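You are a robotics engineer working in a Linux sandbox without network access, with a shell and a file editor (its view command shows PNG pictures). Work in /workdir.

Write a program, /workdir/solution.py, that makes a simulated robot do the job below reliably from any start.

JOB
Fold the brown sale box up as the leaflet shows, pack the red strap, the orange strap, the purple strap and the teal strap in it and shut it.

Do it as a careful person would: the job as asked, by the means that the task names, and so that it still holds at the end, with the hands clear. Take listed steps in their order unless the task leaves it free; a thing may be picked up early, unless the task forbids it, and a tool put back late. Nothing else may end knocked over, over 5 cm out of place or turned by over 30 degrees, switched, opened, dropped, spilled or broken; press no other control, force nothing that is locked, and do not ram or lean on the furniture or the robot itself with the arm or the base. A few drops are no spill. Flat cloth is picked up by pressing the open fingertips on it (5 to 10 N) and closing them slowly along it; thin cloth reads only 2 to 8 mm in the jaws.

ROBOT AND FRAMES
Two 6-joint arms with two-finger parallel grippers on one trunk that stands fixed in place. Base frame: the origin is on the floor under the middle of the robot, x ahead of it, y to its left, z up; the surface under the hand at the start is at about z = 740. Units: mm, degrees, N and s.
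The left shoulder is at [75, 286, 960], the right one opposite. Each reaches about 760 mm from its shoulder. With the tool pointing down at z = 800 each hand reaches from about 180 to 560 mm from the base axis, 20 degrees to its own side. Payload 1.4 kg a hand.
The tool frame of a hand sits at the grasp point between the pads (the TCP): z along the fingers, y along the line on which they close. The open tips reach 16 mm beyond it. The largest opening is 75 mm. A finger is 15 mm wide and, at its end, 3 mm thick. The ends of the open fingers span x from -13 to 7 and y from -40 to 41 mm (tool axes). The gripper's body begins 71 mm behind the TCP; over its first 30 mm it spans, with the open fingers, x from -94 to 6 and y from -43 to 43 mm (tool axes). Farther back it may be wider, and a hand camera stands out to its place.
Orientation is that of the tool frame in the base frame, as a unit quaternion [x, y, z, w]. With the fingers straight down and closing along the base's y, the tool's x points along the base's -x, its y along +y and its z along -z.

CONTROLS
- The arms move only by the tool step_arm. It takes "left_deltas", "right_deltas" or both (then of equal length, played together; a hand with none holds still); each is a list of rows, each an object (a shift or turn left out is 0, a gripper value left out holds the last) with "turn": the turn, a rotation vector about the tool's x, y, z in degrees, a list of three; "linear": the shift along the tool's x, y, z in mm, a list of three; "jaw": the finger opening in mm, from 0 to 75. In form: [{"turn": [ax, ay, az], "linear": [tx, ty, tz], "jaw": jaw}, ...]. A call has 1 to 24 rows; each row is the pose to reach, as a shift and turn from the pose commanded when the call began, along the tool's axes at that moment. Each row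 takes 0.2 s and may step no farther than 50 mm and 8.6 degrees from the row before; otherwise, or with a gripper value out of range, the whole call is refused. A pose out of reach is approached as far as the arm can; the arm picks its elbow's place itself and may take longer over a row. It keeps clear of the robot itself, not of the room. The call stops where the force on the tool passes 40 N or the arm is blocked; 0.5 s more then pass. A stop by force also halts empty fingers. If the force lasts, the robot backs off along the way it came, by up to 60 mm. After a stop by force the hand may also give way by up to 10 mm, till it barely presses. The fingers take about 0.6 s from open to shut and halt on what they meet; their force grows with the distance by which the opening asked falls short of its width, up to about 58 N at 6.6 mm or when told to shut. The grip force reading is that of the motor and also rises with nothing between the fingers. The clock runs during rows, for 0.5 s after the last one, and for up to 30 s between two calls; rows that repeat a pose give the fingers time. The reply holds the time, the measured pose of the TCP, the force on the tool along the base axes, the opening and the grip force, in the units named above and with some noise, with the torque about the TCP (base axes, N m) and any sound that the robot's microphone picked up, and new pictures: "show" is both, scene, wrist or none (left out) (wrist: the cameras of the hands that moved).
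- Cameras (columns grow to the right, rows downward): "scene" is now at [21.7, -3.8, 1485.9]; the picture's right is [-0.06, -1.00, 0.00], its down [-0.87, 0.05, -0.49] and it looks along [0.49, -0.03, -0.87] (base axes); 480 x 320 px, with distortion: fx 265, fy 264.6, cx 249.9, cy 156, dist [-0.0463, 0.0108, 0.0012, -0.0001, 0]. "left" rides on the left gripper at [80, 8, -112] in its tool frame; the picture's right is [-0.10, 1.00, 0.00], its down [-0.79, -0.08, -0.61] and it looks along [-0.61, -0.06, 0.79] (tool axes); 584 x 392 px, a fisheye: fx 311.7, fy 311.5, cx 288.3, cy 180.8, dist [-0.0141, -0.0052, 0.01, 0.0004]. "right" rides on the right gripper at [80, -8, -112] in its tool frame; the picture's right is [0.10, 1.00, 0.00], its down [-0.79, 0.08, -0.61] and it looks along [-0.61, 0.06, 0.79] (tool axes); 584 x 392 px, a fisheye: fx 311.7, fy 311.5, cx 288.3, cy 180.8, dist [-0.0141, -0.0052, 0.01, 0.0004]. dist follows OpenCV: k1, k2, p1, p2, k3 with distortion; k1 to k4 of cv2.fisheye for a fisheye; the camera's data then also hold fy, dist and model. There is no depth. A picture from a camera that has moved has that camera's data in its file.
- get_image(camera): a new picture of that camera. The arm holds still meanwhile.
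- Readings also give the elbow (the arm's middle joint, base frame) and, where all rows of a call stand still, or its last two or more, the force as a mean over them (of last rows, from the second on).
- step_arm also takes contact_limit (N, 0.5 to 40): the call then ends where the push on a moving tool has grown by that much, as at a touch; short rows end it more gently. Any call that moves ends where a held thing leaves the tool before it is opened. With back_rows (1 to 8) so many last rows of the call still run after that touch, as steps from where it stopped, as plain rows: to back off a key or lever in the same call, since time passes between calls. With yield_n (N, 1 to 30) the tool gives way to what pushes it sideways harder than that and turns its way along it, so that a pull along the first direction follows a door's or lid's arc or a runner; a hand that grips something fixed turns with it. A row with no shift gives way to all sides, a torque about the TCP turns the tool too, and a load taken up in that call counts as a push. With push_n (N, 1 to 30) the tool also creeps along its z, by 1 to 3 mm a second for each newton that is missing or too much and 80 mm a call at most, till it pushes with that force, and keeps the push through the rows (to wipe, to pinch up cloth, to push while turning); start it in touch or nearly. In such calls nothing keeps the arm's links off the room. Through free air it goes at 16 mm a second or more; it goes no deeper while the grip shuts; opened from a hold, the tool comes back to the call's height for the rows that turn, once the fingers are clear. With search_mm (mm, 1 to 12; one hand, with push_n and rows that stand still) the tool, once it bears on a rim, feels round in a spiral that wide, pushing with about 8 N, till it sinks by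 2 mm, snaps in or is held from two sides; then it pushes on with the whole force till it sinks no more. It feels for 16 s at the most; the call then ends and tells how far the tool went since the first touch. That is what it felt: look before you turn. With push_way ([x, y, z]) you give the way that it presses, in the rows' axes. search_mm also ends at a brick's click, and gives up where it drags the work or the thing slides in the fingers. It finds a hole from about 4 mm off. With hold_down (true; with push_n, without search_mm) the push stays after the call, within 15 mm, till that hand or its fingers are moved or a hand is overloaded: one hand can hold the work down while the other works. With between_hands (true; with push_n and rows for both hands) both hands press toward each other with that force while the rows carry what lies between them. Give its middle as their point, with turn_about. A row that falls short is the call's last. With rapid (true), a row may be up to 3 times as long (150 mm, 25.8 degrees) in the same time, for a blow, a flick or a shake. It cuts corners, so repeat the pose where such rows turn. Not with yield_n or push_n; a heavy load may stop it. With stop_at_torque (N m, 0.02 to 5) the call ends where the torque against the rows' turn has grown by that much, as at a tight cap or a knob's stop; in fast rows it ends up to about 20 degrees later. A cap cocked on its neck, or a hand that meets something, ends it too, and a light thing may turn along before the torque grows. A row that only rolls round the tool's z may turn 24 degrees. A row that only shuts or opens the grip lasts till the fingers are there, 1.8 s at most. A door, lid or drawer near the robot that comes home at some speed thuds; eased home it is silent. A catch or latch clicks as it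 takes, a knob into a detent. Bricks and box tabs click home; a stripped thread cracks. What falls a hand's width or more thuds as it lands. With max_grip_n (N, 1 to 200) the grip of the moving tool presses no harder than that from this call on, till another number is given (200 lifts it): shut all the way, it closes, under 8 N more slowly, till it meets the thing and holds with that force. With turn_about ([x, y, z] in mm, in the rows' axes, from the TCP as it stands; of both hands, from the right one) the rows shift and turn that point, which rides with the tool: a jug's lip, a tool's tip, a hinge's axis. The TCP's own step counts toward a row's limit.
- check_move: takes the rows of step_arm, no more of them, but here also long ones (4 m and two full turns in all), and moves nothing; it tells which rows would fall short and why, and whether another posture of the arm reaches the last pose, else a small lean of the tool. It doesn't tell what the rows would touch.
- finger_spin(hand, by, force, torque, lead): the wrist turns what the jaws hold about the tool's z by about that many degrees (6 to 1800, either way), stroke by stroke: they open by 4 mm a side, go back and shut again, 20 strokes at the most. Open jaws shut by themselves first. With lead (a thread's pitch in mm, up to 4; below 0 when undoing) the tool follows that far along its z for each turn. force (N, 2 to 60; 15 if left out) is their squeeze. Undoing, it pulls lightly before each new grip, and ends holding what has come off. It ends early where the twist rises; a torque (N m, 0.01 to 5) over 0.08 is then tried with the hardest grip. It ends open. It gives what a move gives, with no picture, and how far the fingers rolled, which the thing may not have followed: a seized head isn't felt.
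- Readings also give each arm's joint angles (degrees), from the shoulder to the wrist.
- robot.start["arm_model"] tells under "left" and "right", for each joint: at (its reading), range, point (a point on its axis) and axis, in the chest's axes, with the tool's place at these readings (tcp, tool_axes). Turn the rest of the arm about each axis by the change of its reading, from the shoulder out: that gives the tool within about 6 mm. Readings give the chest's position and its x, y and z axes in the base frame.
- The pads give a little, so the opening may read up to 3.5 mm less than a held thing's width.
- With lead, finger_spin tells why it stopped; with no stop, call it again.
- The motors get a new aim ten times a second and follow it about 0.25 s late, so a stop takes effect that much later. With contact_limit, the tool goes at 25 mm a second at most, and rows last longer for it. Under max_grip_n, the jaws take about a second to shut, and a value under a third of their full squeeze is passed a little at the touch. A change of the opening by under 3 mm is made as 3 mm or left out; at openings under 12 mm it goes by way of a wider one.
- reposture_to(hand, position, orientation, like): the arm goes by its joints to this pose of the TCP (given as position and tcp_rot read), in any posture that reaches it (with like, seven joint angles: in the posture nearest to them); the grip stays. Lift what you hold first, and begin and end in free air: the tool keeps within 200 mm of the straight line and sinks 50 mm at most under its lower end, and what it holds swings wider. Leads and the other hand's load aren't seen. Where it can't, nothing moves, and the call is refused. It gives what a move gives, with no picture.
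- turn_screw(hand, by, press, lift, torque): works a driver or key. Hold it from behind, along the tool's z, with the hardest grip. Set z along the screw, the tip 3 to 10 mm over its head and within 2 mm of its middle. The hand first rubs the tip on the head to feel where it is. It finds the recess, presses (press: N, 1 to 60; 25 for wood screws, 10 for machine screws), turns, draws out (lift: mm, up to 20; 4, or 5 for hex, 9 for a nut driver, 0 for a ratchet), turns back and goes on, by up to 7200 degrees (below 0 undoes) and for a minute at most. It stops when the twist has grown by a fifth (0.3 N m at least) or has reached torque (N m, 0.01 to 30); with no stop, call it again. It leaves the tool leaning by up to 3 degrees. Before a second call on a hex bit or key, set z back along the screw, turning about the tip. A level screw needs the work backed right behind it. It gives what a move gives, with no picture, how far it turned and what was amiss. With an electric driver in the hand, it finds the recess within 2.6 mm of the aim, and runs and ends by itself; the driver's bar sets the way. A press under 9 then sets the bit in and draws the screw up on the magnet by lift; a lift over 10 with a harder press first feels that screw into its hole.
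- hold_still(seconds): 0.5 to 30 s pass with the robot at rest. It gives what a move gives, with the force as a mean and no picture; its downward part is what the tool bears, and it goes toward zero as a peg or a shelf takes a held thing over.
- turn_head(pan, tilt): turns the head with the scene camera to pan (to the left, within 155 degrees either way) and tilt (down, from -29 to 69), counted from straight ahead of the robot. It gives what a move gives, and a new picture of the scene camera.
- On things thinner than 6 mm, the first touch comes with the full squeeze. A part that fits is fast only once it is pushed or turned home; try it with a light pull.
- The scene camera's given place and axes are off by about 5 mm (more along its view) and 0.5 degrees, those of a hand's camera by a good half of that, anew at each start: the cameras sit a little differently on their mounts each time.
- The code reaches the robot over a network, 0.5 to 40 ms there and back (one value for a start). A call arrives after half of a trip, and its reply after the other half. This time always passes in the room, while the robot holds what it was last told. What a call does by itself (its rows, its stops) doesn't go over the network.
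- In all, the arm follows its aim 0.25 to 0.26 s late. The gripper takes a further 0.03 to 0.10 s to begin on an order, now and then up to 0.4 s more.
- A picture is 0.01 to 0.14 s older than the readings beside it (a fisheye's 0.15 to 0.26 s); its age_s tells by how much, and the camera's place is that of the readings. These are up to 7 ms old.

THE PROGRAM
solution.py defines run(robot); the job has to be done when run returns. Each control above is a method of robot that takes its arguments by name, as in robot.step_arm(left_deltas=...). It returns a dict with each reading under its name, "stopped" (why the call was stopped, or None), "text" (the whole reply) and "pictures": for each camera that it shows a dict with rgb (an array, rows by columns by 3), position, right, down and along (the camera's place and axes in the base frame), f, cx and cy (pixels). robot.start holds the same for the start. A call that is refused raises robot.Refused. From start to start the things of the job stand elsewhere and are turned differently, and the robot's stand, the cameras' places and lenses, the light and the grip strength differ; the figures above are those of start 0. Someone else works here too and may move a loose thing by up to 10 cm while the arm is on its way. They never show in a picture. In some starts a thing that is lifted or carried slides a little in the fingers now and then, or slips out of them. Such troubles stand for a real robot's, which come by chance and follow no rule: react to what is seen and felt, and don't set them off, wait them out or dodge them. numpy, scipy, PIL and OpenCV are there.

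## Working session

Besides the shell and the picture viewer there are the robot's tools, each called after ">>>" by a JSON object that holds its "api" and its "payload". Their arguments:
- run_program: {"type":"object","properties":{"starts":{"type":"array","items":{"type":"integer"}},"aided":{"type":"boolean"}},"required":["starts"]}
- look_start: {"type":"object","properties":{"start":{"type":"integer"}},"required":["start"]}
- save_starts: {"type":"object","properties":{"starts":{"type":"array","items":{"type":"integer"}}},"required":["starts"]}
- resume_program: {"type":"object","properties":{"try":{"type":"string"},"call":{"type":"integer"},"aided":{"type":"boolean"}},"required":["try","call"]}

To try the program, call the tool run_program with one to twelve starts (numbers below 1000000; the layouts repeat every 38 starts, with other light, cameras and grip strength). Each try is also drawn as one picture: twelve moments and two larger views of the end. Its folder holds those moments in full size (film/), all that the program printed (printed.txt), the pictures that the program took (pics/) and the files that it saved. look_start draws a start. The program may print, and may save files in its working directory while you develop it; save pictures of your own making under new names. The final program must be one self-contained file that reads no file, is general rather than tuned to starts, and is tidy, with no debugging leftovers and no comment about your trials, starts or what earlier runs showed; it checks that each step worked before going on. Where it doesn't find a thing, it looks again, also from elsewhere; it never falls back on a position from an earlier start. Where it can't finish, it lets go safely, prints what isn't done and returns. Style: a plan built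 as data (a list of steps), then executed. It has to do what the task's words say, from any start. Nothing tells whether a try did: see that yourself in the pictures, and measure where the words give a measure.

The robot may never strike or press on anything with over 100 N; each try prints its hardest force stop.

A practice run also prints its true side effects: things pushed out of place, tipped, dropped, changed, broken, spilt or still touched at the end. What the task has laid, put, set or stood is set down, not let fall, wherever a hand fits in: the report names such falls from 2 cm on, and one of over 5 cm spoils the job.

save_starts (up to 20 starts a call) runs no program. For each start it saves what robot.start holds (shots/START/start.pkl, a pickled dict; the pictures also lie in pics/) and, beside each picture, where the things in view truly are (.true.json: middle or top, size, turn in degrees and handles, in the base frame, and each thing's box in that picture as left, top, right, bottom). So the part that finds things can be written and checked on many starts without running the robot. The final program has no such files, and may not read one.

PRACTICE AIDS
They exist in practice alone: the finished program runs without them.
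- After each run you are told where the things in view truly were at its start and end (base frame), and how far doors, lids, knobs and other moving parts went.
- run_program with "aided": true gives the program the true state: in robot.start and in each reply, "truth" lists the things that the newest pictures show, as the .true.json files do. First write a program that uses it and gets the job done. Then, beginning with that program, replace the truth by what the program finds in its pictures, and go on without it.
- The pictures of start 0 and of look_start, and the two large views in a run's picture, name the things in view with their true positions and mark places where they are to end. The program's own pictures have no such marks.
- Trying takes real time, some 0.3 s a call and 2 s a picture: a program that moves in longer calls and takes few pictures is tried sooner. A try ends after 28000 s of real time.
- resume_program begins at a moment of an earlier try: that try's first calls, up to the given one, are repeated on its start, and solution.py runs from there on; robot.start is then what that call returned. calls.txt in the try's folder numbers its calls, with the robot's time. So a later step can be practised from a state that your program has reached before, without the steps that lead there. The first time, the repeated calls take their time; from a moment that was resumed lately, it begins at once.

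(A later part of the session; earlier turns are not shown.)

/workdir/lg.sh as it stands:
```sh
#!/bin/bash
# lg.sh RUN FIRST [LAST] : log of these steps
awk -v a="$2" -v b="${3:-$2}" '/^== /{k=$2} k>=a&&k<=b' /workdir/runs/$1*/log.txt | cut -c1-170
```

```bash
cd /workdir && cat src/f_hand.py src/x_dev.py && cat e.py
```

```text
class Aim:
    """Where a fingertip is to be and how the tool is to stand, the opening, and the force with
    which the tip is to press.  finger: -1 or 1 for the tip on that side of the tool's y, 0 for
    the point between the tips.  span: the opening that the jaws will truly have, if it differs."""

    def __init__(self, tip, R, jaw, finger=0, push=(0, 0, 0), span=None, speed=200):
        self.tip, self.R, self.jaw, self.push, self.speed = vec(*tip), R, np.clip(jaw, 0, 75), vec(*push), speed
        self.point = vec(lowest_corner(R), finger * (self.jaw if span is None else span) / 2, 16)

    def pose(self, within):
        return within @ frame(self.R, self.tip - self.R @ self.point) @ handed(within)


def lowest_corner(R):
    """Tool x of the place on a fingertip's end that meets the table first."""
    return 1.2 - np.clip(35 * R[2, 0], -5.2, 5.2)


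class Hand:
    """Moves one arm to true poses: its joint offsets, friction and softness are made up for.
    Aims are in the box frame unless another is named."""
    LAG = np.radians([.22, .9, .55, .55, .48, .42])
    STIFF = vec(80, 80, 80, 10, 10, 10) * 1000

    def __init__(self, robot, world, name):
        self.robot, self.world, self.name, self.chain = robot, world, name, world.chain[name]
        self.other = self.post = self.carries = None
        self.clicks, self.jaw, self.in_step = 0, 75., False
        self.read(robot.start)
        self.forget()

    def read(self, reply):
        get = lambda key: reply[f'{self.name}_{key}']
        self.reading = frame(Rotation.from_quat(get('tcp_rot')).as_matrix(), get('position'))
        self.q = self.chain.solve(self.reading, np.radians(get('joint angles'))[Chain.JOINTS], np.full(6, -1.))[0]
        self.width, self.force = get('grip_width'), vec(*get('force'))

    def forget(self):
        """Gives up the goal: the arm is to stay where it is."""
        self.goal, self.sent, self.lag, self.load, self.push = self.q, self.q, np.zeros(6), np.zeros(6), np.zeros(3)

    def command_anew(self):
        """Rows count from the last command, which is unknown at the start and after a stop: this sets it."""
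        T = self.chain.forward(self.sent)[0]
        try:
            self.read(self.robot.reposture_to(
                hand=self.name, position=T[:3, 3].tolist(), like=np.insert(np.degrees(self.sent), 2, 0).tolist(),
                orientation=Rotation.from_matrix(T[:3, :3]).as_quat().tolist()))
            self.in_step = True
        except self.robot.Refused:
            pass

    def frame(self, within):
        return self.world.box() if within is None else within

    def tip(self, aim, within=None):
        """Where the point of the tool that this aim speaks of is now."""
        within = self.frame(within)
        return apply(inv(within) @ self.world.tool(self.name, self.q) @ handed(within), aim.point)

    def from_shoulder(self, place, within=None):
        return vec(*place) - apply(inv(self.frame(within)), self.chain.points[0])

    def outward(self, place, within=None):
        return bearing(self.from_shoulder(place, within))

    def room(self, aims, within=None):
        """Degrees that the joints have to spare at the worst of these aims."""
        q, least = None, np.inf
        for aim in aims:
            q, room = self.world.joints(self.name, aim.pose(self.frame(within)), q)
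            least = min(least, room)
        return least

    def choose(self, options, aims_for, within=None):
        """The first option whose aims the arm reaches with room to spare, else the best one."""
        rooms = []
        for option in options:
            rooms.append(self.room(aims_for(option), within))
            if rooms[-1] > 5:
                break
        if max(rooms) < -3:
            raise Trouble(f'the {self.name} hand does not reach that far')
        return options[int(np.argmax(rooms))]

    def rows(self, aims, within=None, rest=3, exact=True):
        """Joint commands and openings that lead through the aims and rest there for some rows.  The
        jaws answer sooner than the arm, so they get their orders a row later."""
        within, commands, jaws = self.frame(within), [], [self.jaw]
        goal, lag, load, push = self.goal, self.lag, self.load, self.push
        for aim in aims:
            start, end = self.world.tool(self.name, goal), aim.pose(within)
            point = apply(handed(within), aim.point)
            a, b, turn = apply(start, point), apply(end, point), gap(end, start)[3:]
            first, change = push, within[:3, :3] @ aim.push - push
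            count = int(np.ceil(max(1, 5 * np.linalg.norm(b - a) / aim.speed, np.linalg.norm(change) / 8,
                                    np.degrees(np.linalg.norm(turn)) / min(7, aim.speed / 10))))
            for part in np.arange(1, count + 1) / count:
                R, push = expm(turn * part) @ start[:3, :3], first + change * part
                q, room = self.world.joints(self.name, frame(R, a + (b - a) * part - R @ point), goal)
                if exact and room < -8:
                    raise Trouble(f'the {self.name} hand does not reach that far')
                q = np.clip(q, *(self.chain.limits + np.radians([1, -1])).T)
                bend = self.chain.forward(q)[1].T @ np.r_[push, np.cross(R @ point, push)] / self.STIFF
                goal, load, lag = q, bend, np.clip(lag + 3 * (q + bend - goal - load), -self.LAG, self.LAG)
                commands.append(goal + load + lag)
                jaws.append(aim.jaw)
        self.goal, self.lag, self.load, self.push, self.jaw, self.post = goal, lag, load, push, jaws[-1], None
        rest = max(rest, jaws[-1] != jaws[-2])
        return list(zip(commands + commands[-1:] * rest, jaws + jaws[-1:] * rest))

    def go(self, *aims, within=None, rest=3, **options):
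        play({self: self.rows(aims, within, rest)}, **options)

    def travel(self, aim, within=None, rest=3):
        """Up, over the box and down to the aim; the wrist turns the way round that its joints allow."""
        start, end = self.world.tool(self.name, self.goal), aim.pose(self.frame(within))
        a, b = (apply(inv(TABLE) @ T, (lowest_corner(T), 0, 16)) for T in (start, end))
        rows = self.rows([Aim(a, start[:3, :3], self.jaw)], TABLE, 0) if self.push.any() else []
        if np.linalg.norm(gap(end, start) * (1, 1, 0, 60, 60, 60)) > 45:
            line, marks = np.linspace(a, b, 7), apply(inv(TABLE) @ self.world.box(), self.world.marks()[0])
            near = np.linalg.norm(marks[:, None, :2] - line[:, :2], axis=2).min(1) < 110
            lift = lambda p: np.r_[p[:2], max(p[2], marks[near, 2].max(initial=40) + 30)]
            joints = np.linspace(self.goal, self.world.joints(self.name, end)[0], 7)
            turns = [self.world.tool(self.name, q)[:3, :3] for q in joints]
            ways = zip(np.linspace(lift(a), lift(b), 7), turns, [self.jaw] + 6 * [aim.jaw])
            rows += self.rows([Aim(*way) for way in ways], TABLE, 0, exact=False)
        play({self: rows + self.rows([aim], within, rest)})

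    def settle(self, good=1., tries=2):
        """Works off what friction has left of the way to the goal."""
        for _ in range(tries):
            J, short, lag = self.chain.forward(self.q)[1], self.goal - self.q, self.sent - self.q
            if np.linalg.norm(J[:3] @ short) < good:
                break
            way, matters = np.sign(short), np.abs(short) * np.linalg.norm(J[:3], axis=0) > .4
            self.lag = np.where(matters, way * np.maximum(way * lag, .8 * self.LAG), lag - short)
            play({self: [(self.goal + self.lag, self.jaw)] * 3})

    def wait(self, rows, **options):
        play({self: [(self.sent, self.jaw)] * rows}, **options)

    def view(self):
        return Picture(self.robot.get_image(camera=self.name)['pictures'][self.name], self)


def play(rows, **options):
    """Sends joint commands for one hand or both.  Card that slides out from between the fingers
    stops the rows, and so may a lagging arm; then they are taken up again."""
    first, lagged = next(iter(rows)), False
    while any(rows.values()):
        for hand in (first, first.other):
            if not hand.in_step:
                hand.command_anew()
        deltas, sent, left = {}, {hand: hand.sent for hand in rows}, []
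        while len(left) < 24 and any(rows.values()):
            whole = True
            for hand, commands in rows.items():
                q, jaw = commands[0] if commands else (sent[hand], hand.jaw)
                d = gap(hand.chain.forward(q)[0], hand.chain.forward(sent[hand])[0])
                parts = int(max(np.linalg.norm(d[:3]) / 48, np.degrees(np.linalg.norm(d[3:])) / 8.3)) + 1
                sent[hand], whole = sent[hand] + (q - sent[hand]) / parts, whole and parts == 1
                D = inv(hand.chain.forward(hand.sent)[0]) @ hand.chain.forward(sent[hand])[0]
                deltas.setdefault(hand.name + '_deltas', []).append(
                    dict(linear=D[:3, 3].tolist(), turn=np.degrees(logm(D[:3, :3])).tolist(), jaw=float(jaw)))
            left.append(rows)
            rows = {hand: commands[whole:] for hand, commands in rows.items()}
        reply = first.robot.step_arm(**deltas, **options)
        first.read(reply), first.other.read(reply)
        first.clicks += len(re.findall('click', ''.join(re.findall('heard.*', reply['text']))))
        for hand in rows:
            hand.sent = sent[hand]
        stop = reply['stopped'] or next(iter(re.findall('.*out of reach.*', reply['text'])), None)
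        if stop:
            first.in_step = first.other.in_step = False
            lags = 'blocked' in stop and not lagged and all(np.linalg.norm(hand.force) < 15 for hand in rows)
            row, lagged = re.search(r'row (\d+)', stop), lagged or lags
            if not (row and (lags or 'held thing left' in stop)):
                for hand in rows:
                    hand.forget()
                raise Trouble(stop)
            rows = left[min(int(row[1]), len(left)) - 1]
            for hand, commands in rows.items():
                hand.sent = commands[0][0] if commands else hand.sent

import pickle,copy
np.set_printoptions(precision=1,suppress=True,linewidth=200)
TN={'left side':'side-','right side':'side+','left front ear':'front ear-','right front ear':'front ear+','left back ear':'back ear-','right back ear':'back ear+','front wall':'front','wall top':'top','inner wall':'inner','back wall':'back','lid':'lid','left lid wing':'wing-','right lid wing':'wing+','lid flap':'flap'}
SH=dict(zip(TN.values(),'S- S+ FE- FE+ BE- BE+ F T I B L W- W+ FL'.split()))
LOG=open('log.txt','w'); VERB=[0]
def note(*a): print(*a,file=LOG,flush=True)
class Spy:
    def __init__(s,robot):
        s.r=robot; s.start=robot.start; s.Refused=robot.Refused; s.raw={}; s.box=None; s.n=0; s.t=0; s.shown={}; s.things={}; s.mirror=1; s.see(robot.start)
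    @property
    def ang(s): return {(k if s.mirror>0 else k.translate({43:45,45:43})):v for k,v in s.raw.items()}
    def see(s,r):
        s.t=r.get('time_s',s.t)
        for t in r.get('truth',[]):
            n=t['name'][15:]
            if t['name']=='brown sale box':
                s.box=t
                if s.n==0: s.mirror=1 if abs(t['yaw'])<90 else -1
            elif n in TN and 'now' in t: s.raw[TN[n]]=t['now']
            elif t['name'].endswith(' strap') and 'centre' in t: s.things[t['name'][:-6]]=t
        for l in r.get('text','').split('\n'):
            if any(w in l for w in ('reach','heard')): note('   !!',l.replace('out of reach, approached as far as the arm can','OOR')[:130])
        if r.get('stopped'): note('   !! stop',s.n,r['stopped'][:75],*['%s %s F%s'%(h[0],r[h+'_position'],r[h+'_force']) for h in HANDS if h in r['stopped'] and 'held' not in r['stopped']])
    def __getattr__(s,k):
        def f(**kw):
            s.n+=1; r=getattr(s.r,k)(**kw); s.see(r); s.last=r; return r
        return f
    def news(s):
        ch={k:v for k,v in s.ang.items() if abs(v-s.shown.get(k,0))>1.4}; s.shown.update(ch)
        return ' '.join('%s %.0f'%(SH[k],v) for k,v in ch.items())+(' tilt%d'%s.box['tilt'] if s.box and s.box['tilt'] else '')
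    def truth(s):
        b=s.box; return vec(*b['centre'][:2],wrap(b['yaw']+(s.mirror<0)*180)) if b else np.zeros(3)
SPY=[None]; VIEWS=[]; OFF=[np.zeros(3)]
def boxerr(w): return w.x[:3]*(1,1,57.3)-SPY[0].truth()
_update=World.update
def update(w,view):
    S=SPY[0]; uns=w.unsure(); pre={k:copy.deepcopy(v) for k,v in w.__dict__.items() if k!='chain'}; shares=[]; fit=w.fit
    def spyfit(v,x): o=fit(v,x); shares.append(o[2]); return o
    w.fit=spyfit; ok=_update(w,view); del w.fit
    a=w.angles(); T=S.ang; e=boxerr(w)
    VIEWS.append(dict(pre=pre,view={k:(v if k!='data' else {**v,'rgb':None}) for k,v in view.__dict__.items() if k in('data','hand','q','jaw','on_tool','pose')},png=cv2.imencode('.jpg',np.asarray(view.data['rgb'])[...,::-1],[1,98,cv2.IMWRITE_JPEG_SAMPLING_FACTOR,cv2.IMWRITE_JPEG_SAMPLING_FACTOR_444])[1],own=np.packbits(view.own),ang=T,box=S.truth(),x=w.x.copy()))
    bad=[k for k in a if k in T and abs(a[k]-T[k])>5 and k not in w.unsure() and k not in uns]
    note('  v%d %s %s%s box %s err %s'%(len(VIEWS)-1,(view.hand or 's')[0],'/'.join('%.2f'%x for x in shares),'' if ok else ' FAIL',w.x[:3]*(1,1,57.3),e),' '.join('%s %s(%.0f)'%(SH[k],'?' if k in w.unsure() else '%.0f'%a[k],T.get(k,-99)) for k in uns),'| off:'*bool(bad),' '.join('%s %.0f(%.0f)'%(SH[k],a[k],T[k]) for k in bad))
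    if ok: OFF[0]=e
    S.news(); return ok
World.update=update
_find=World.find_strap
def find_strap(w,view,colour):
    p=_find(w,view,colour); t=SPY[0].things.get(colour); note('  strap',colour,(view.hand or 's')[0],p if p is None else p[:2],t and (t['centre'],t['tilt'])); return p
World.find_strap=find_strap
_go=Hand.go
def go_(h,*aims,**k):
    _go(h,*aims,**k); S=SPY[0]; w=h.world; nw=S.news(); d=OFF[0]-boxerr(w)
    if nw or VERB[0] or aims[-1].push.any():
        a=copy.copy(aims[-1]); a.point=a.point*(1,0,1)+Y*np.sign(a.point[1])*h.width/2; W=h.frame(k.get('within'))
        note('    %d %s d%s F%s w%.0f g%.0f %s%s'%(S.n,h.name[0],h.tip(a,k.get('within'))-a.tip,(W[:3,:3].T@h.force).round(0),h.width,S.last.get(h.name+'_grasp_force',0),'box%+.0f%+.0f%+.0f° '%tuple(d) if np.abs(d).max()>2 else '',nw))
Hand.go=go_
def snapshot(job,k):
    S=job.robot
    st=dict(k=k,start={k:S.start[k] for k in ('arm_model','chest axes','chest position')},w={k:v for k,v in job.world.__dict__.items() if k!='chain'},spy={k:getattr(S,k) for k in ('n','raw','box','things','mirror')},off=OFF[0],
        job={k:v for k,v in job.__dict__.items() if k not in('robot','world','left','right','hands','seen')})
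    st['job']['bare']=None if job.bare is None else np.minimum(job.bare,255).astype(np.uint8)
    for h in job.hands: st[h.name]={k:v for k,v in h.__dict__.items() if k not in('robot','world','chain','other')}
    pickle.dump(st,open('s%02d.pkl'%k,'wb'))
def restore(robot):
    if STATE: robot.start.update({k:v for k,v in STATE['start'].items() if k not in robot.start})
    S=SPY[0]=Spy(robot)
    if STATE: rd=Hand.read; Hand.read=lambda h,r:h.__dict__.update(STATE[h.name])
    job=Job(S)
    if STATE:
        Hand.read=rd; S.__dict__.update(STATE['spy']); job.world.__dict__.update(STATE['w']); job.__dict__.update(STATE['job']); OFF[0]=STATE['off']
        if job.bare is not None: job.bare=job.bare.astype(float)
        for h in job.hands: h.__dict__.update(STATE[h.name])
    return job
_print=print
def print(*a,**k):
    _print(*a,**k)
    if 'file' not in k: note(*a)
def steps(job,first,last):
    S=job.robot
    for k in range(first,min(last+1,len(PLAN))):
        snapshot(job,k); note('== %d %s | call %d t%.0f'%(k,PLAN[k].text,S.n,S.t),'edge %s work %s'%(job.edge,job.work) if k==1 else '')
        if not carry_out(job,PLAN[k]): print('FAILED',k,PLAN[k].text); return False
    snapshot(job,k+1); note('== %d | call %d t%.0f'%(k+1,S.n,S.t)); return True
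def run(robot):
    job=restore(robot)
    try: go(job,STATE['k'] if STATE else 0)
    finally: pickle.dump((job.robot.start['arm_model'],job.robot.start['chest axes'],job.robot.start['chest position'],VIEWS),open('views.pkl','wb'))
def go(job,k):
    S=job.robot; hand=job.alone(job.hand(LID_END))
    def rep(b,tag):
        w=hand.width; a=b.pinned(0,w); T=inv(job.world.box())@job.world.tool(hand.name,hand.q)
        pin=apply(T,(1.2,b.finger*w/2,16)); out=apply(T,(1.2,-b.finger*w/2,16)); G=job.world.box()[:3,:3].T@hand.force
        note('  %s w%.1f g%.1f pin %.1f z%.1f out %.1f z%.1f F%.0f,%.0f A%.1f box%s'%(tag,w,S.last[hand.name+'_grasp_force'],(pin-b.crease)@b.way,pin[2],(out-b.crease)@b.way,out[2],G@b.way,G[2],S.ang[b.name],S.truth()[:2]))
    Hand.go=_go
    for name,grip in (('wing+',11),('wing+',16),('wing-',11)):
        b=Bender(hand,name,225,-90,44); hand.travel(b.above(70)); job.look(hand)
        first=b.come_down(0); rep(b,'down')
        span=b.inside+b.length-2
        hand.go(b.pinned(first,b.length+3,span=span),max_grip_n=grip); rep(b,'grip')
        b.inside,b.pin[:2]=hand.width+1.5-b.length,b.pin_at()[:2]
        angle=lambda roll: roll+asin((2+b.inside*sin(roll))/b.length); w0=hand.width
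        for roll in (first+2,0,3,6,10,15):
            span=min(w0,b.span(roll,angle(roll))-2)
            hand.go(b.pinned(roll,span-5,span=span,speed=30),rest=1); rep(b,'r%d/%.0f'%(roll,span-5))
        b.release(15); rep(b,'rest')
```

```bash
cd /workdir && cat src/a_math.py src/c_model.py src/e_world.py
```

```text
"""Folds the brown sale box as its leaflet shows, packs the four straps in it and shuts it.

One Kalman filter follows the box, each of its creases and the errors of both arms from the
pictures.  The card springs back by about half, so every panel is bent well past its place, again
and again, till it is seen to rest there.  The steps are listed in PLAN at the end.
"""
import re
from collections import namedtuple

import cv2
import numpy as np
from scipy.ndimage import map_coordinates
from scipy.spatial.transform import Rotation

X, Y, Z = np.eye(3)
DOWN = np.diag([-1., 1., -1.])
HANDS = ('left', 'right')


class Trouble(Exception):
    """Something did not work, or is not where it was."""


def vec(*v):
    return np.array(v, float)


def sin(deg):
    return np.sin(np.radians(deg))


def cos(deg):
    return np.cos(np.radians(deg))


def asin(ratio):
    return np.degrees(np.arcsin(np.clip(ratio, -1, 1)))


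def bearing(v):
    return np.degrees(np.arctan2(v[1], v[0]))


def unit(v):
    return v / np.linalg.norm(v, axis=-1, keepdims=True)


def expm(v):
    return Rotation.from_rotvec(v).as_matrix()


def logm(R):
    return Rotation.from_matrix(R).as_rotvec()


def rot(axis, deg):
    return expm(unit(np.asarray(axis, float)) * np.radians(deg))


def heading(deg):
    return rot(Z, deg) @ X


def wrap(deg):
    return (deg + 180) % 360 - 180


def frame(R=np.eye(3), p=(0, 0, 0)):
    T = np.eye(4)
    T[:3, :3], T[:3, 3] = R, p
    return T


def inv(T):
    return frame(T[:3, :3].T, -T[:3, :3].T @ T[:3, 3])


def apply(T, P):
    return np.asarray(P, float) @ T[:3, :3].T + T[:3, 3]


def handed(T):
    """Turns the y axis round if T is a mirrored frame."""
    return np.diag([1, np.sign(np.linalg.det(T)), 1, 1])


def nudge(T, d):
    """T shifted by d[:3] (mm) and turned in place by d[3:] (rad), in the axes it is given in."""
    return frame(expm(d[3:]) @ T[:3, :3], T[:3, 3] + d[:3])


def gap(T, U):
    """The d for which nudge(U, d) is T."""
    return np.r_[T[:3, 3] - U[:3, 3], logm(T[:3, :3] @ U[:3, :3].T)]


def tool(body, toward=0., tilt=0.):
    """Fingers down with the gripper's body on the side of heading `body`, then leant so that
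    they point toward heading `toward`."""
    return rot(heading(toward - 90), tilt) @ rot(Z, body) @ DOWN



TABLE = frame(p=(0, 0, 740.))

# The blank, flat, in the box frame: origin on the table under the middle of the base, the lid
# toward +y.  A panel is (parent, point on its crease, way from the crease to the panel, outline).
CARD = 2.8
SIDE, EAR, FRONT, TOP, INNER, BACK, LID, FLAP, WING = 81.5, 83.1, 86.7, 135.6, 142.3, 86.6, 135.6, 298.6, 77.2
SIDE_EDGE, INNER_EDGE, FLAP_EDGE, WING_EDGE = 131., 188.5, 339., 118.


def both_sides(half):
    return half + [(-x, y) for x, y in half[::-1]]


PANELS = {
    'base': (None, None, None, both_sides([(SIDE, -FRONT), (SIDE, BACK)])),
    'front': ('base', (0, -FRONT), -Y, both_sides([(82.5, -TOP), (82.5, -FRONT)])),
    'top': ('front', (0, -TOP), -Y, both_sides([(79, -INNER), (79, -TOP)])),
    'inner': ('top', (0, -INNER), -Y, both_sides([(76.5, -INNER_EDGE), (79, -INNER)])),
    'back': ('base', (0, BACK), Y, both_sides([(82.5, BACK), (82.5, LID)])),
    'lid': ('back', (0, LID), Y, both_sides([(WING, LID), (WING, FLAP)])),
    'flap': ('lid', (0, FLAP), Y, both_sides([(73, FLAP), (61, FLAP_EDGE)]))}
for mark, s in (('+', 1), ('-', -1)):
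    for name, parent, crease, way, outline in (
            ('side', 'base', (SIDE, 0), s * X,
             [(SIDE, -EAR), (SIDE_EDGE, -EAR), (SIDE_EDGE, EAR), (SIDE, EAR)]),
            ('front ear', 'side' + mark, (0, -EAR), -Y,
             [(84.5, -EAR), (84.5, -141.3), (119.5, -141.3), (129.3, -123), (129.3, -EAR)]),
            ('back ear', 'side' + mark, (0, EAR), Y,
             [(84.5, EAR), (84.5, 139.5), (119.2, 139.5), (129.2, 120), (129.2, EAR)]),
            ('wing', 'lid', (WING, 0), s * X,
             [(WING, 140), (88.5, 146), (98, 155), (109.8, 171.5), (WING_EDGE, 187), (WING_EDGE, 276), (WING, 289.8)])):
        PANELS[name + mark] = (parent, (s * crease[0], crease[1]), way, [(s * x, y) for x, y in outline])
NAMES = list(PANELS)


def placed(angles):
    """Where each panel of the flat blank gets to when its creases stand at these angles."""
    out = {}
    for name, (parent, crease, way, _) in PANELS.items():
        out[name] = np.eye(4)
        if parent:
            pivot, R = vec(*crease, CARD / 2), rot(np.cross(way, Z), angles.get(name, 0.))
            out[name] = out[parent] @ frame(R, pivot - R @ pivot)
    return out


def family(name):
    return [name] + [n for child in NAMES if PANELS[child][0] == name for n in family(child)]


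def outline_marks(spacing=5.):
    """Points along all panel edges (flat blank), their outward normals and panel numbers; each panel's bounds."""
    points, normals, owners, walls = [], [], [], []
    for k, name in enumerate(NAMES):
        corners = np.array([(*c, CARD / 2) for c in PANELS[name][3]])
        walls.append([])
        for a, b in zip(corners, np.roll(corners, -1, 0)):
            out = unit(np.cross(b - a, Z))
            out *= np.sign(out @ (a - corners.mean(0)))
            walls[k].append((*out[:2], out @ a))
            count = int(np.linalg.norm(b - a) / spacing)
            for t in (np.arange(count) + .5) / max(count, 1):
                points.append(a + (b - a) * t), normals.append(out), owners.append(k)
    return np.array(points), np.array(normals), np.array(owners), [np.array(w) for w in walls]


MARKS, MARK_OUT, MARK_PANEL, WALLS = outline_marks()


def first_hit(panels, eye, targets):
    """How far along the rays from the eye through the targets the box is met (1: at the target)."""
    depth = np.full(len(targets), np.inf)
    for k, name in enumerate(NAMES):
        back = inv(panels[name])
        e, d = apply(back, eye), (targets - eye) @ back[:3, :3].T
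        for level in (0, CARD / 2, CARD):
            t = (level - e[2]) / np.where(np.abs(d[:, 2]) < 1e-9, 1e-9, d[:, 2])
            xy = e[:2] + t[:, None] * d[:, :2]
            hit = (t > 0) & (t < depth) & (xy @ WALLS[k][:, :2].T <= WALLS[k][:, 2]).all(1)
            depth[hit] = t[hit]
    return depth

CELL = 3.
GRID = np.stack(np.meshgrid(np.arange(100, 860, CELL), np.arange(-620, 620, CELL), [0], indexing='ij'), -1)[:, :, 0]
STRAP_RADIUS, STRAP_HEIGHT = 25., 20.


class World:
    """What is known of the box and of the robot's own errors, as one Kalman filter."""
    BOX, SCENE = slice(0, 3), slice(27, 33)
    OFFSET = {'left': slice(3, 9), 'right': slice(9, 15)}
    REST = {'left': slice(15, 21), 'right': slice(21, 27)}
    CREASE = {name: 32 + k for k, name in enumerate(NAMES) if k}
    REST_SPREAD = vec(1.2, 1.2, 1.2, .004, .004, .004)
    SURE = np.radians(3)

    def __init__(self, start):
        self.chain = {hand: Chain(start, hand) for hand in HANDS}
        self.mount = {hand: np.zeros(6) for hand in HANDS}
        self.seen_at = {hand: np.zeros(6) for hand in HANDS}
        self.x, self.mirror = np.zeros(32 + len(NAMES)), 1
        offsets = np.radians([1, 1, 1.5, 2.5, 2, 2])
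        self.P = np.diag(np.r_[30, 30, .1, offsets, offsets, self.REST_SPREAD, self.REST_SPREAD,
                               5, 5, 8, .01, .01, .01, [.003] * (len(NAMES) - 1)] ** 2)

    def box(self, x=None):
        """The box frame; mirrored if the lid lies to the robot's right, so that +x always points away."""
        x = self.x if x is None else x
        return TABLE @ frame(expm(Z * x[2]) * (1, self.mirror, 1), (x[0], x[1], 0))

    def angles(self, x=None):
        x = self.x if x is None else x
        return {name: np.degrees(x[i]) for name, i in self.CREASE.items()}

    def tool(self, hand, q, x=None):
        """True pose of the tool at joint readings q."""
        x = self.x if x is None else x
        return nudge(self.chain[hand].forward(q + x[self.OFFSET[hand]])[0], x[self.REST[hand]])

    def joints(self, hand, T, q=None):
        """Joint readings that truly put the tool at T, and the room left to the limits."""
        offset = self.x[self.OFFSET[hand]]
        q, room = self.chain[hand].solve(nudge(T, -self.x[self.REST[hand]]), None if q is None else q + offset, offset)
        return q - offset, room

    def loosen(self, shift=3., turn=1.5):
        self.P[self.BOX, self.BOX] += np.diag(vec(shift, shift, np.radians(turn)) ** 2)

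    def expect(self, name, angle, spread):
        i = self.CREASE[name]
        self.P[i], self.P[:, i] = 0, 0
        self.x[i], self.P[i, i] = np.radians(angle), np.radians(spread) ** 2

    def camera(self, view, x=None):
        """True pose of a view's camera, the point about which its errors turn it, and how it
        moves with the filter's state."""
        x = self.x if x is None else x
        follows = np.zeros((6, len(x)))
        if view.hand is None:
            follows[:, self.SCENE] = np.eye(6)
            pose = nudge(view.pose, x[self.SCENE])
            return pose, pose[:3, 3], follows
        follows[:, self.OFFSET[view.hand]] = self.chain[view.hand].forward(view.q + x[self.OFFSET[view.hand]])[1]
        follows[:, self.REST[view.hand]] = np.eye(6)
        T = self.tool(view.hand, view.q, x)
        return T @ nudge(view.on_tool, self.mount[view.hand]), T[:3, 3], follows

    def calibrate_mount(self, views):
        """Places a hand's camera on its tool by where the open fingertips show in its pictures."""
        ends = [vec(6.3, side * (views[0].jaw / 2 + 1.7), 15) for side in (-1, 1)]
        pixels = lambda d: views[0].project(apply(inv(nudge(views[0].on_tool, np.r_[d, 0, 0, 0])), ends))
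        found = [[p for p in (view.finger_end(guess) for view in views) if p is not None] for guess in pixels([0] * 3)]
        if all(found):
            found, d = np.array([np.median(f, 0) for f in found]), np.zeros(3)
            for _ in range(3):
                J = np.array([(pixels(d + step) - pixels(d)).ravel() for step in np.eye(3)]).T
                d += np.linalg.solve(J.T @ J + .02 * np.eye(3), J.T @ (found - pixels(d)).ravel() - .02 * d)
            self.mount[views[0].hand][:3] = d

    def unsure(self):
        return [name for name, i in self.CREASE.items() if self.P[i, i] > self.SURE ** 2]

    def marks(self, x=None, which=slice(None)):
        """Places, outward ways and panel normals of the outline marks, in the box frame."""
        panels = placed(self.angles(x))
        T = np.array([panels[name] for name in NAMES])[MARK_PANEL[which]]
        turned = lambda v: np.einsum('nij,nj->ni', T[:, :3, :3], v[which])
        return turned(MARKS) + T[:, :3, 3], turned(MARK_OUT), T[:, :3, 2]

    def outline(self, view, x, names):
        """The marks of these panels that stand out from what is behind them: numbers, places, pixels,
        outward normals in the picture, and whether it is the bare background that is behind them."""
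        marks = np.flatnonzero(np.isin(MARK_PANEL, [NAMES.index(name) for name in names]))
        to_camera = inv(self.camera(view, x)[0]) @ self.box(x)
        eye, (P, out, up) = inv(to_camera)[:3, 3], self.marks(x, marks)
        across = unit(np.cross(np.cross(up, out), P - eye))
        across *= np.sign((across * out).sum(1))[:, None]
        P += up * (CARD / 2 * np.sign((across * up).sum(1)))[:, None]
        step = across * np.linalg.norm(P - eye, axis=1)[:, None]
        behind = first_hit(placed(self.angles(x)), eye, np.r_[P + .004 * step, P + .02 * step]).reshape(2, -1).min(0)
        pixels = view.project(apply(to_camera, P))
        normals = unit(view.project(apply(to_camera, P + across)) - pixels)
        return [a[behind > 1.025] for a in (marks, apply(self.box(x), P), pixels, normals, np.isinf(behind))]

    def slopes(self, view, x, P, marks, normals):
        """How the marks move along their normals in the picture with the filter's state."""
        camera, centre, follows = self.camera(view, x)
        pixels = lambda P: (view.project(apply(inv(camera), P)) * normals).sum(1)
        now = pixels(P)
        g = np.array([(pixels(P + .1 * axis) - now) / .1 for axis in np.eye(3)]).T
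        box, panels = self.box(x), placed(self.angles(x))
        J = -np.c_[g, np.cross(P - centre, g)] @ follows
        J[:, :2], J[:, 2] = g[:, :2], np.cross(P - box[:3, 3], g)[:, 2]
        for name, i in self.CREASE.items():
            _, crease, way, _ = PANELS[name]
            T = box @ panels[name]
            moves = np.isin(MARK_PANEL[marks], [NAMES.index(n) for n in family(name)])
            axis = self.mirror * T[:3, :3] @ np.cross(way, Z)
            J[:, i] = moves * (np.cross(P - apply(T, (*crease, CARD / 2)), g) @ axis)
        return J

    def age(self, hand, q):
        """The part of an arm's error that the joint offsets leave over fades as the arm moves."""
        keep, i = np.exp(-np.linalg.norm(q - self.seen_at[hand]) / .5), self.REST[hand]
        self.x[i] *= keep
        self.P[i] *= keep
        self.P[:, i] *= keep
        self.P[i, i] += (1 - keep ** 2) * np.diag(self.REST_SPREAD ** 2)
        self.seen_at[hand] = q

    def fit(self, view, x):
        """Best state for this view, searched from x; its covariance; the share of the outline that
        shows where it should.  Panels on unsure creases are left out."""
        known, names = np.linalg.inv(self.P), set(NAMES).difference(*map(family, self.unsure()))
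        for most in (36, 24, 14, 8, 5, 3, 3):
            *found, bare = self.outline(view, x, names)
            marks, P, pixels, normals = (a[bare] for a in found)
            if not len(marks):
                return x, self.P, 0
            J = self.slopes(view, x, P, marks, normals)
            reach = np.clip(2 + 3 * np.sqrt(np.einsum('ij,jk,ik->i', J, self.P, J)), 3, most)
            miss, found, in_view = view.card_edges(pixels, normals, reach)
            J, miss, reach, step = J[found], miss[found], reach[found], np.zeros(len(x))
            for tight in (1.5, 2.5, 4, 5):
                weight = 1 / (1 + ((miss - J @ step) / np.maximum(.8, reach / tight)) ** 2)
                weight /= np.maximum(1, reach / 4) ** 2
                spread = np.linalg.inv(known + J.T @ (J * weight[:, None]))
                step = spread @ (J.T @ (weight * miss) - known @ (x - self.x))
            x = x + step
        return x, (spread + spread.T) / 2, (np.abs(miss - J @ step) < 1.5).sum() / max(in_view.sum(), 30)

    def search_crease(self, view, x, name):
        """The angle at which the edges of a panel, and of those on it, show best; None if none stands out."""
        i, x = self.CREASE[name], x.copy()
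        names = set(family(name)).difference(*[family(n) for n in self.unsure() if n in family(name)[1:]])
        expected, spread = np.degrees(self.x[i]), np.degrees(np.sqrt(self.P[i, i]))
        angles, scores = np.arange(max(expected - 2.5 * spread, -35), expected + 2.5 * spread, 1.5), []
        for angle in angles:
            x[i] = np.radians(angle)
            strength = view.edge_strength(*self.outline(view, x, names)[2:])
            scores.append(np.nansum(strength - .35) - .5 * ((angle - expected) / spread) ** 2)
        return angles[np.argmax(scores)] if max(scores) > 3 else None

    def update(self, view):
        """Takes a view in, if the box shows in it about where it should."""
        if view.hand:
            self.age(view.hand, view.q)
        x, spread, share = self.fit(view, self.x)
        unsure = self.unsure()
        if share > .5 and unsure:
            for name in unsure:
                angle = None if name in sum((family(n)[1:] for n in self.unsure()), []) else self.search_crease(view, x, name)
                if angle is not None:
                    self.expect(name, angle, 2)
                    x[self.CREASE[name]] = np.radians(angle)
            x, spread, share = self.fit(view, x)
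        if share > .5:
            self.x, self.P = x, spread
        return share > .5

    def from_above(self, view, layer, level=0):
        """A layer of the view as it would lie on the GRID at this height over the table."""
        points = apply(inv(self.camera(view)[0]) @ TABLE, GRID + level * Z)
        return view.sample(layer, view.project(points), 0) * (points[..., 2] > 0)

    def search_box(self, view, turns):
        """Puts the box where its shape, turned by one of these angles, covers the most card in the view."""
        card, half = np.float32(self.from_above(view, view.mask('card')) - .4), 130
        around = np.stack(np.meshgrid(*[CELL * np.arange(-half, half + 1)] * 2, [0], indexing='ij'), -1).reshape(-1, 3)
        eye = apply(inv(self.box()), self.camera(view)[0][:3, 3])
        shape = np.isfinite(first_hit(placed(self.angles()), eye, around * (1, self.mirror, 1)))
        shape = np.float32(shape.reshape(2 * half + 1, -1))
        shape = 2 * shape - cv2.dilate(shape, np.ones((15, 15)))
        turned = lambda turn: cv2.warpAffine(shape, cv2.getRotationMatrix2D((half, half), turn, 1), shape.shape)
        scores = np.array([cv2.filter2D(card, -1, turned(turn), borderType=cv2.BORDER_CONSTANT) for turn in turns])
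        k, row, column = np.unravel_index(scores.argmax(), scores.shape)
        yaw = wrap(turns[k])
        if abs(yaw) > 90:
            yaw, self.mirror = wrap(yaw + 180), -self.mirror
        self.x[self.BOX] = *GRID[row, column, :2], np.radians(yaw)
        self.loosen(8, 3)

    def find_strap(self, view, colour):
        """Middle of the coiled strap of this colour on the table, or None."""
        mask = np.float32(self.from_above(view, view.mask(colour), STRAP_HEIGHT / 2) > .5)
        radius = CELL * np.hypot(*np.mgrid[-16:17, -16:17])
        disc, ring = radius < STRAP_RADIUS, (radius > STRAP_RADIUS + 14) & (radius < STRAP_RADIUS + 23)
        score = cv2.filter2D(mask, -1, disc / disc.sum() - 2 * ring / ring.sum())
        if score.max() < .55:
            return None
        best = GRID[np.unravel_index(score.argmax(), score.shape)]
        cells = GRID[(mask > 0) & (np.linalg.norm(GRID - best, axis=2) < STRAP_RADIUS + 14)]
        moments = cv2.moments(cv2.convexHull(np.float32(cells[:, :2])))
        return vec(moments['m10'], moments['m01'], 0) / moments['m00']

    def bare_table(self, view):
        """The x of the table's front edge, and for each cell the distance to anything but bare table."""
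        saturation, value = (self.from_above(view, view.hsv[..., k]) for k in (1, 2))
        grey = (saturation < .12) & (value > .1)
        shade = np.log(np.where(grey, value, np.nan))[:, np.abs(GRID[0, :, 1]) < 380]
        step = np.abs(np.nan_to_num(shade[4:] - shade[:-4]))
        seen = np.isfinite(shade[4:] - shade[:-4]).sum(1)
        lines = GRID[4:, 0, 0][((step > .06).sum(1) > .6 * np.maximum(seen, 60)) & (GRID[4:, 0, 0] < self.x[0] - SIDE)]
        edge = lines.max(initial=GRID[0, 0, 0])
        usual = np.median(value[grey & (GRID[..., 0] > edge) & (np.linalg.norm(GRID[..., :2] - self.x[:2], axis=2) < 350)])
        bare = grey & (np.abs(value / usual - 1) < .3)
        return edge, CELL * cv2.distanceTransform(np.uint8(bare), cv2.DIST_L2, 5)
```

```bash
cd /workdir && cut -c1-170 runs/099*/log.txt | head -60; ./lg.sh 098 13 14 | head -70; ls old; 
```

```text
  v0 l 0.91 box [ 405.2 -107.6    0.7] err [ 6.2 -0.6 -0.3]   
  down w74.2 g0.1 pin -28.3 z3.5 out 45.8 z-1.4 F-9,26 A0.1 box[ 399. -107.]
  grip w63.7 g9.8 pin -20.7 z1.6 out 43.0 z-0.8 F1,20 A0.1 box[ 400. -107.]
  r-2/58 w63.7 g10.3 pin -20.9 z1.8 out 42.8 z-0.6 F1,20 A0.2 box[ 400. -107.]
  r0/58 w63.7 g9.9 pin -21.4 z1.8 out 42.3 z1.7 F3,21 A3.4 box[ 400. -107.]
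  r3/58 w63.4 g8.7 pin -21.6 z2.0 out 41.7 z5.3 F2,21 A8.2 box[ 400. -107.]
  r6/58 w63.0 g6.4 pin -21.9 z2.0 out 40.8 z8.3 F4,21 A12.5 box[ 400. -107.]
  r10/57 w56.2 g0.1 pin -21.1 z1.6 out 34.4 z11.0 F-1,22 A0.1 box[ 400. -107.]
  r15/56 w56.2 g0.0 pin -21.9 z2.0 out 32.6 z15.7 F2,22 A0.1 box[ 400. -107.]
  rest w74.9 g0.1 pin -18.6 z72.8 out 56.3 z73.4 F-5,-1 A0.1 box[ 400. -107.]
  v1 l 0.90 box [ 407.4 -108.     0.5] err [ 7.4 -1.  -0.5]   
  down w74.2 g0.1 pin -28.3 z2.7 out 45.8 z-1.9 F-5,24 A0.1 box[ 400. -107.]
  grip w62.6 g13.5 pin -20.6 z1.7 out 41.9 z-0.7 F2,20 A0.1 box[ 401. -107.]
  r-2/57 w62.6 g13.2 pin -21.0 z1.5 out 41.6 z-0.9 F1,20 A0.3 box[ 401. -107.]
  r0/57 w62.6 g12.8 pin -21.6 z1.4 out 41.0 z1.5 F2,20 A3.7 box[ 401. -107.]
  r3/57 w62.6 g11.6 pin -21.7 z1.5 out 40.9 z4.4 F2,21 A7.9 box[ 401. -107.]
  r6/57 w62.3 g10.2 pin -22.0 z1.3 out 40.0 z7.3 F3,21 A12.4 box[ 401. -107.]
  r10/56 w61.6 g15.0 pin -22.0 z1.8 out 38.7 z12.1 F3,21 A18.8 box[ 401. -107.]
  r15/55 w60.8 g9.7 pin -22.8 z1.7 out 36.1 z16.8 F2,21 A26.6 box[ 401. -107.]
  rest w74.9 g0.1 pin -17.8 z73.9 out 57.1 z74.6 F3,-1 A7.4 box[ 401. -107.]
  v2 l 0.88 box [ 407.1 -107.1    0.2] err [ 6.1 -0.1 -0.8]  | off: W+ 0(7)
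  down w74.9 g0.0 pin -24.3 z-1.2 out 50.5 z-5.2 F1,22 A0.2 box[ 401. -107.]
  grip w65.9 g15.2 pin -24.5 z-0.9 out 41.2 z-4.9 F4,22 A0.2 box[ 401. -108.]
  r-2/60 w65.5 g13.4 pin -24.2 z-0.5 out 41.2 z-3.2 F2,20 A2.0 box[ 401. -108.]
  r0/60 w65.5 g13.6 pin -24.2 z-0.7 out 41.3 z-0.6 F3,19 A6.0 box[ 401. -108.]
  r3/60 w65.5 g12.7 pin -24.3 z-0.4 out 41.2 z2.9 F4,20 A8.1 box[ 401. -108.]
  r6/60 w65.2 g10.9 pin -24.5 z-0.4 out 40.3 z6.2 F3,19 A13.0 box[ 401. -108.]
  r10/59 w64.4 g8.0 pin -24.7 z-0.1 out 38.8 z10.6 F4,19 A19.2 box[ 401. -108.]
  r15/58 w59.8 g0.0 pin -23.0 z0.1 out 34.8 z15.6 F4,20 A7.0 box[ 401. -108.]
  rest w74.9 g0.1 pin -27.2 z74.0 out 47.7 z73.6 F0,-1 A7.0 box[ 401. -108.]
== 13 crease the flap | call 313 t676 
  v3 l 0.89 box [ 405.3 -101.2    1.2] err [ 7.3  1.8 -0.8]   
    318 l d[-2.5  0.2 -0.1] F[-1.  0.  1.] w75 g0 
    322 l d[-0.6  2.8 -0.3] F[-0. -3. 25.] w74 g0 
    323 l d[-0.4  5.4 -0.2] F[ 0. -2. 25.] w68 g13 
    324 l d[ 0.6 -2.5  2. ] F[-3.  2. 23.] w46 g0 FL 6
    325 l d[ 1.3  0.4 -0.9] F[-1.  0. -2.] w75 g0 
  v4 l 0.92/0.91 box [405.3 -99.5   1.2] err [7.3 1.5 0.2] FL 5(6)  
    327 l d[-1.9  0.9 -1. ] F[ 0. -1.  2.] w75 g0 
    330 l d[ 1.3  3.1 -0.9] F[-1. -4. 25.] w74 g0 
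    331 l d[ 1.7  5.6 -0.9] F[-1.  0. 23.] w68 g13 
    332 l d[-0.7  3.6  1.8] F[-3.  3. 21.] w45 g0 FL 74
    333 l d[2.1 1.1 0.1] F[-2.  0. -2.] w75 g0 FL 36
  v5 l 0.92/0.93 box [ 406.5 -102.1    1.2] err [ 8.5 -1.1  0.2] FL 32(36)  
    335 l d[-0.9  1.1 -2. ] F[0. 1. 1.] w75 g0 
    338 l d[-1.2  0.4 -1. ] F[-0. -0.  2.] w75 g0 
    341 l d[ 0.9  2.1 -0.8] F[ 1. -0. 24.] w74 g0 
    342 l d[ 1.  2. -1.] F[-2.  1. 22.] w60 g2 FL 51
    343 l d[ 0.9 -0.2  1.3] F[-4.  3. 22.] w18 g0 FL 147
    344 l d[ 0.8 -0.2  1.2] F[-3.  2. 23.] w14 g0 FL 154
    345 l d[1.3 0.9 0.6] F[-1.  1. -2.] w75 g0 FL 83
  v6 l 0.84/0.90 box [405.4 -99.1   1. ] err [ 7.4  0.9 -0. ] FL 83(83)  
    347 l d[-2.9 -1.2 -0.9] F[2. 1. 1.] w75 g0 
    351 l d[-1.7  0.2 -1.1] F[-2.  1.  2.] w75 g0 
    352 l d[-4.7  2.2 -2.6] F[-0.  0.  2.] w75 g0 
    355 l d[ 0.5  1.6 -0.7] F[ 1.  0. 23.] w75 g0 
    356 l d[1.9 1.9 1.4] F[ 2. -3. 18.] w30 g0 FL 151
    357 l d[ 1.6  5.7 -2.7] F[ 2. -1. 14.] w31 g1 FL 172
    358 l d[ 1.8 -0.6 -0.8] F[ 4. -1. -0.] w75 g0 box+1-7+0° FL 97
  v7 l 0.86/0.88 box [ 407.  -106.7    1.1] err [8.  0.3 0.1] FL 97(97)  
== 14 crease the far wing | call 359 t775 
  v8 l 0.96 box [ 405.6 -107.5    0.8] err [ 6.6 -0.5 -0.2]   
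    362 l d[ 2.7 -0.7  0.4] F[-2.  0.  1.] w75 g0 
    366 l d[ 2.4 -1.  -0.1] F[-8.  1. 25.] w74 g0 
    367 l d[ 7.9 -2.2 -1.1] F[ 2. -2. 21.] w65 g12 
    368 l d[-5.4  2.3 -2.7] F[ 0.  0. 24.] w48 g0 
    369 l d[ 1.5  2.  -1.7] F[-1. -0. -2.] w75 g0 
  v9 l 0.94/0.93 box [ 409.7 -106.2    0.8] err [ 9.7  1.8 -0.2] W+ 9(0)  
    371 l d[-2.1  1.1 -2.8] F[ 5. -3. -1.] w75 g0 
    375 l d[ 0.7 -1.9  2. ] F[-1.  0.  2.] w75 g0 
    378 l d[-1.6  0.1 -1.6] F[-0.  0. 26.] w75 g0 
    379 l d[-0.  -2.1 -1.1] F[ 2.  0. 22.] w69 g11 W+ 2
    380 l d[-4.4  4.1 -2.6] F[-1.  0. 24.] w44 g0 
    381 l d[3.6 3.9 1.6] F[-2.  0. -2.] w75 g0 
  v10 l 0.93/0.91 box [ 410.5 -106.6    0.7] err [ 9.5  1.4 -0.3] W+ 9(0)  
    383 l d[-1.1  0.6 -0.9] F[-1.  1.  1.] w75 g0 
    387 l d[-1.8  0.7 -2.7] F[ 1. -2.  0.] w75 g0 
    390 l d[-1.6 -1.8 -1.5] F[ 1.  1. 25.] w75 g0 
    391 l d[-0.9 -1.9 -1.1] F[ 1. -1. 22.] w70 g8 
    392 l d[-4.2  4.  -2.5] F[-1.  0. 23.] w44 g0 
    393 l d[ 3.4  2.7 -0.7] F[ 0. -1. -2.] w75 g0 
  v11 l 0.96/0.92 box [ 411.1 -107.4    0.6] err [ 9.1  0.6 -0.4] W+ 9(1)  
    395 l d[-1.7  1.6 -0.1] F[-1. -0.  2.] w75 g0 
    399 l d[ 2.3 -1.9  1.6] F[0. 1. 1.] w75 g0 
    402 l d[-2.7 -1.1 -1.5] F[-2.  1. 25.] w75 g0 
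    403 l d[-0.6 -1.8 -0.9] F[-1.  2. 21.] w70 g12 
    404 l d[-4.3  3.8 -2.1] F[-1. -0. 24.] w45 g0 
    405 l d[ 2.8  3.3 -0.1] F[-1.  1. -2.] w75 g0 
  v12 l 0.94/0.92 box [ 411.9 -107.7    0.5] err [ 8.9  1.3 -0.5] W+ 8(0)  
    407 l d[-1.7  1.7 -0.8] F[-5.  2.  0.] w75 g0 
    411 l d[-0.3 -0.7 -0.8] F[-3. -2. 25.] w74 g0 
    412 l d[ 0.7 -1.5 -0.7] F[ 1. -1. 20.] w71 g10 
    413 l d[-5.2  2.5 -2.1] F[-1.  1. 23.] w44 g0 
    414 l d[ 3.1  1.5 -0.1] F[-2.  1. -3.] w75 g0 
  v13 l 0.95/0.91 box [ 413.8 -108.2    0.2] err [ 8.8  0.8 -0.8] W+ 10(1)  
    416 l d[-0.1  1.  -0.9] F[-0. -1.  2.] w75 g0 
    420 l d[-0.6 -0.3  0.1] F[-3.  2.  1.] w75 g0 
    421 l d[-2.6 -0.1 -1.3] F[-3.  2. 26.] w75 g0 
    422 l d[-0.8 -0.9 -0.6] F[ 3. -1. 21.] w70 g11 
    423 l d[-4.7  3.2 -2.3] F[-1.  1. 24.] w45 g0 
src5
x_cal.py
x_fin.py
x_ops.py
```

```bash
cd /workdir && grep -n "def " old/x_ops.py | head -60
```

```text
3:def stroke(D,h,name,c,n,L,R0,goal=160,rest=None,press=23,roll=30,flat=25,dwell=20,grip=11):
7:    def rep(a):
10:    def width(th,phi):
33:        def on(g):
43:def crease(D,h,name,c,n,L,R0,goal,want,**k):
48:def hold(D,h,p,R,force=12,jaw=75):
51:def unhold(D,h,z=90):
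56:def outward(D,h,p):
60:def ear(D,h,s,e,end=158):
62:    def aim(x,y,z,w,f,speed): return Aim(vec(s*(SIDE+x),e*(EAR+y),z)-(6.5-Aim(Z,R,0).point[0])*R[:,0],R,np.clip(w,0,75),f*s*int(np.sign(R[0,1])),speed=speed)
63:    def first(a,z=10,speed=70): return aim(np.interp(a,(0,30),(lean,0))-44*sin(a)+1.4*cos(a),44*cos(a)+1.4*sin(a),z,65,1,speed)
64:    def second(a,z=28,speed=70,y=0):
79:def front(D,h):
80:    def aim(y,z,t,w=0,speed=70): return Aim((0,y,z),tool(0,90,t),w,1,speed=speed)
83:    def over(G):
93:def tipof(D,h,point): return apply(inv(D.w.box())@h.pose(),point)
94:def flatten(D,h,name,c,n,L,az,goal=151,dwell=10):
96:    def A(a,up=0,push=(0,0,0),speed=70): return Aim(c+n*(r*cos(a)+4*sin(a))+Z*(1.4+r*sin(a)-1.4*cos(a)+up),R,0,0,push,speed=speed)
97:    def angle():
111:def lift(D,h,c,n,L,R0,tau=6,push=10,down=5,upto=40,tag=''):
113:    def A(a,F=push,dn=0,out=0,up=0,speed=25):
117:    def rep(t):
124:def lift2(D,h,upto=60,tau=6):
126:    def A(G,F,dn=0,out=0,up=0,speed=25):
136:def upright(D,h,s,y=-30,az=90):
138:    def A(x,z,speed=70): return Aim(c+n*(x+4.4)+Z*z,R,0,0,speed=speed)
144:def front(D,h):
145:    def aim(y,z,t,w=0,speed=70,push=(0,0,0)): return Aim((0,y,z),tool(0,90,t),w,1,push,speed=speed)
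148:    def over(T,I,r,t,push=0):
161:def press_at(D,h,p,R,force=12,jaw=75):
164:def raise_lid(D,h,top=44):
165:    def A(a,up,jaw,speed=100):
170:def push_lid(D,h,Gs,r=135,first=False):
171:    def A(G,out=0,speed=100):
178:def raise_lid(D,h,s=-1,top=68,t1=10):
179:    def A(a,up,jaw,speed=100):
186:def unbend(D,h,c,n,R0,to=30):
190:    def on(g):
194:def shut(D,L,R):
205:def raise_lid(D,h,s=-1,top=68,t1=10):
207:    def A(a,up,jaw,speed=100,dx=0):
218:def shut(D,L,R):
220:    def A(G,x,psi=30,push=0,speed=100,w=50,out=0):
224:    def lg(t): D.log(h,t,-int(np.sign(A(90,0).R[0,1])))
```

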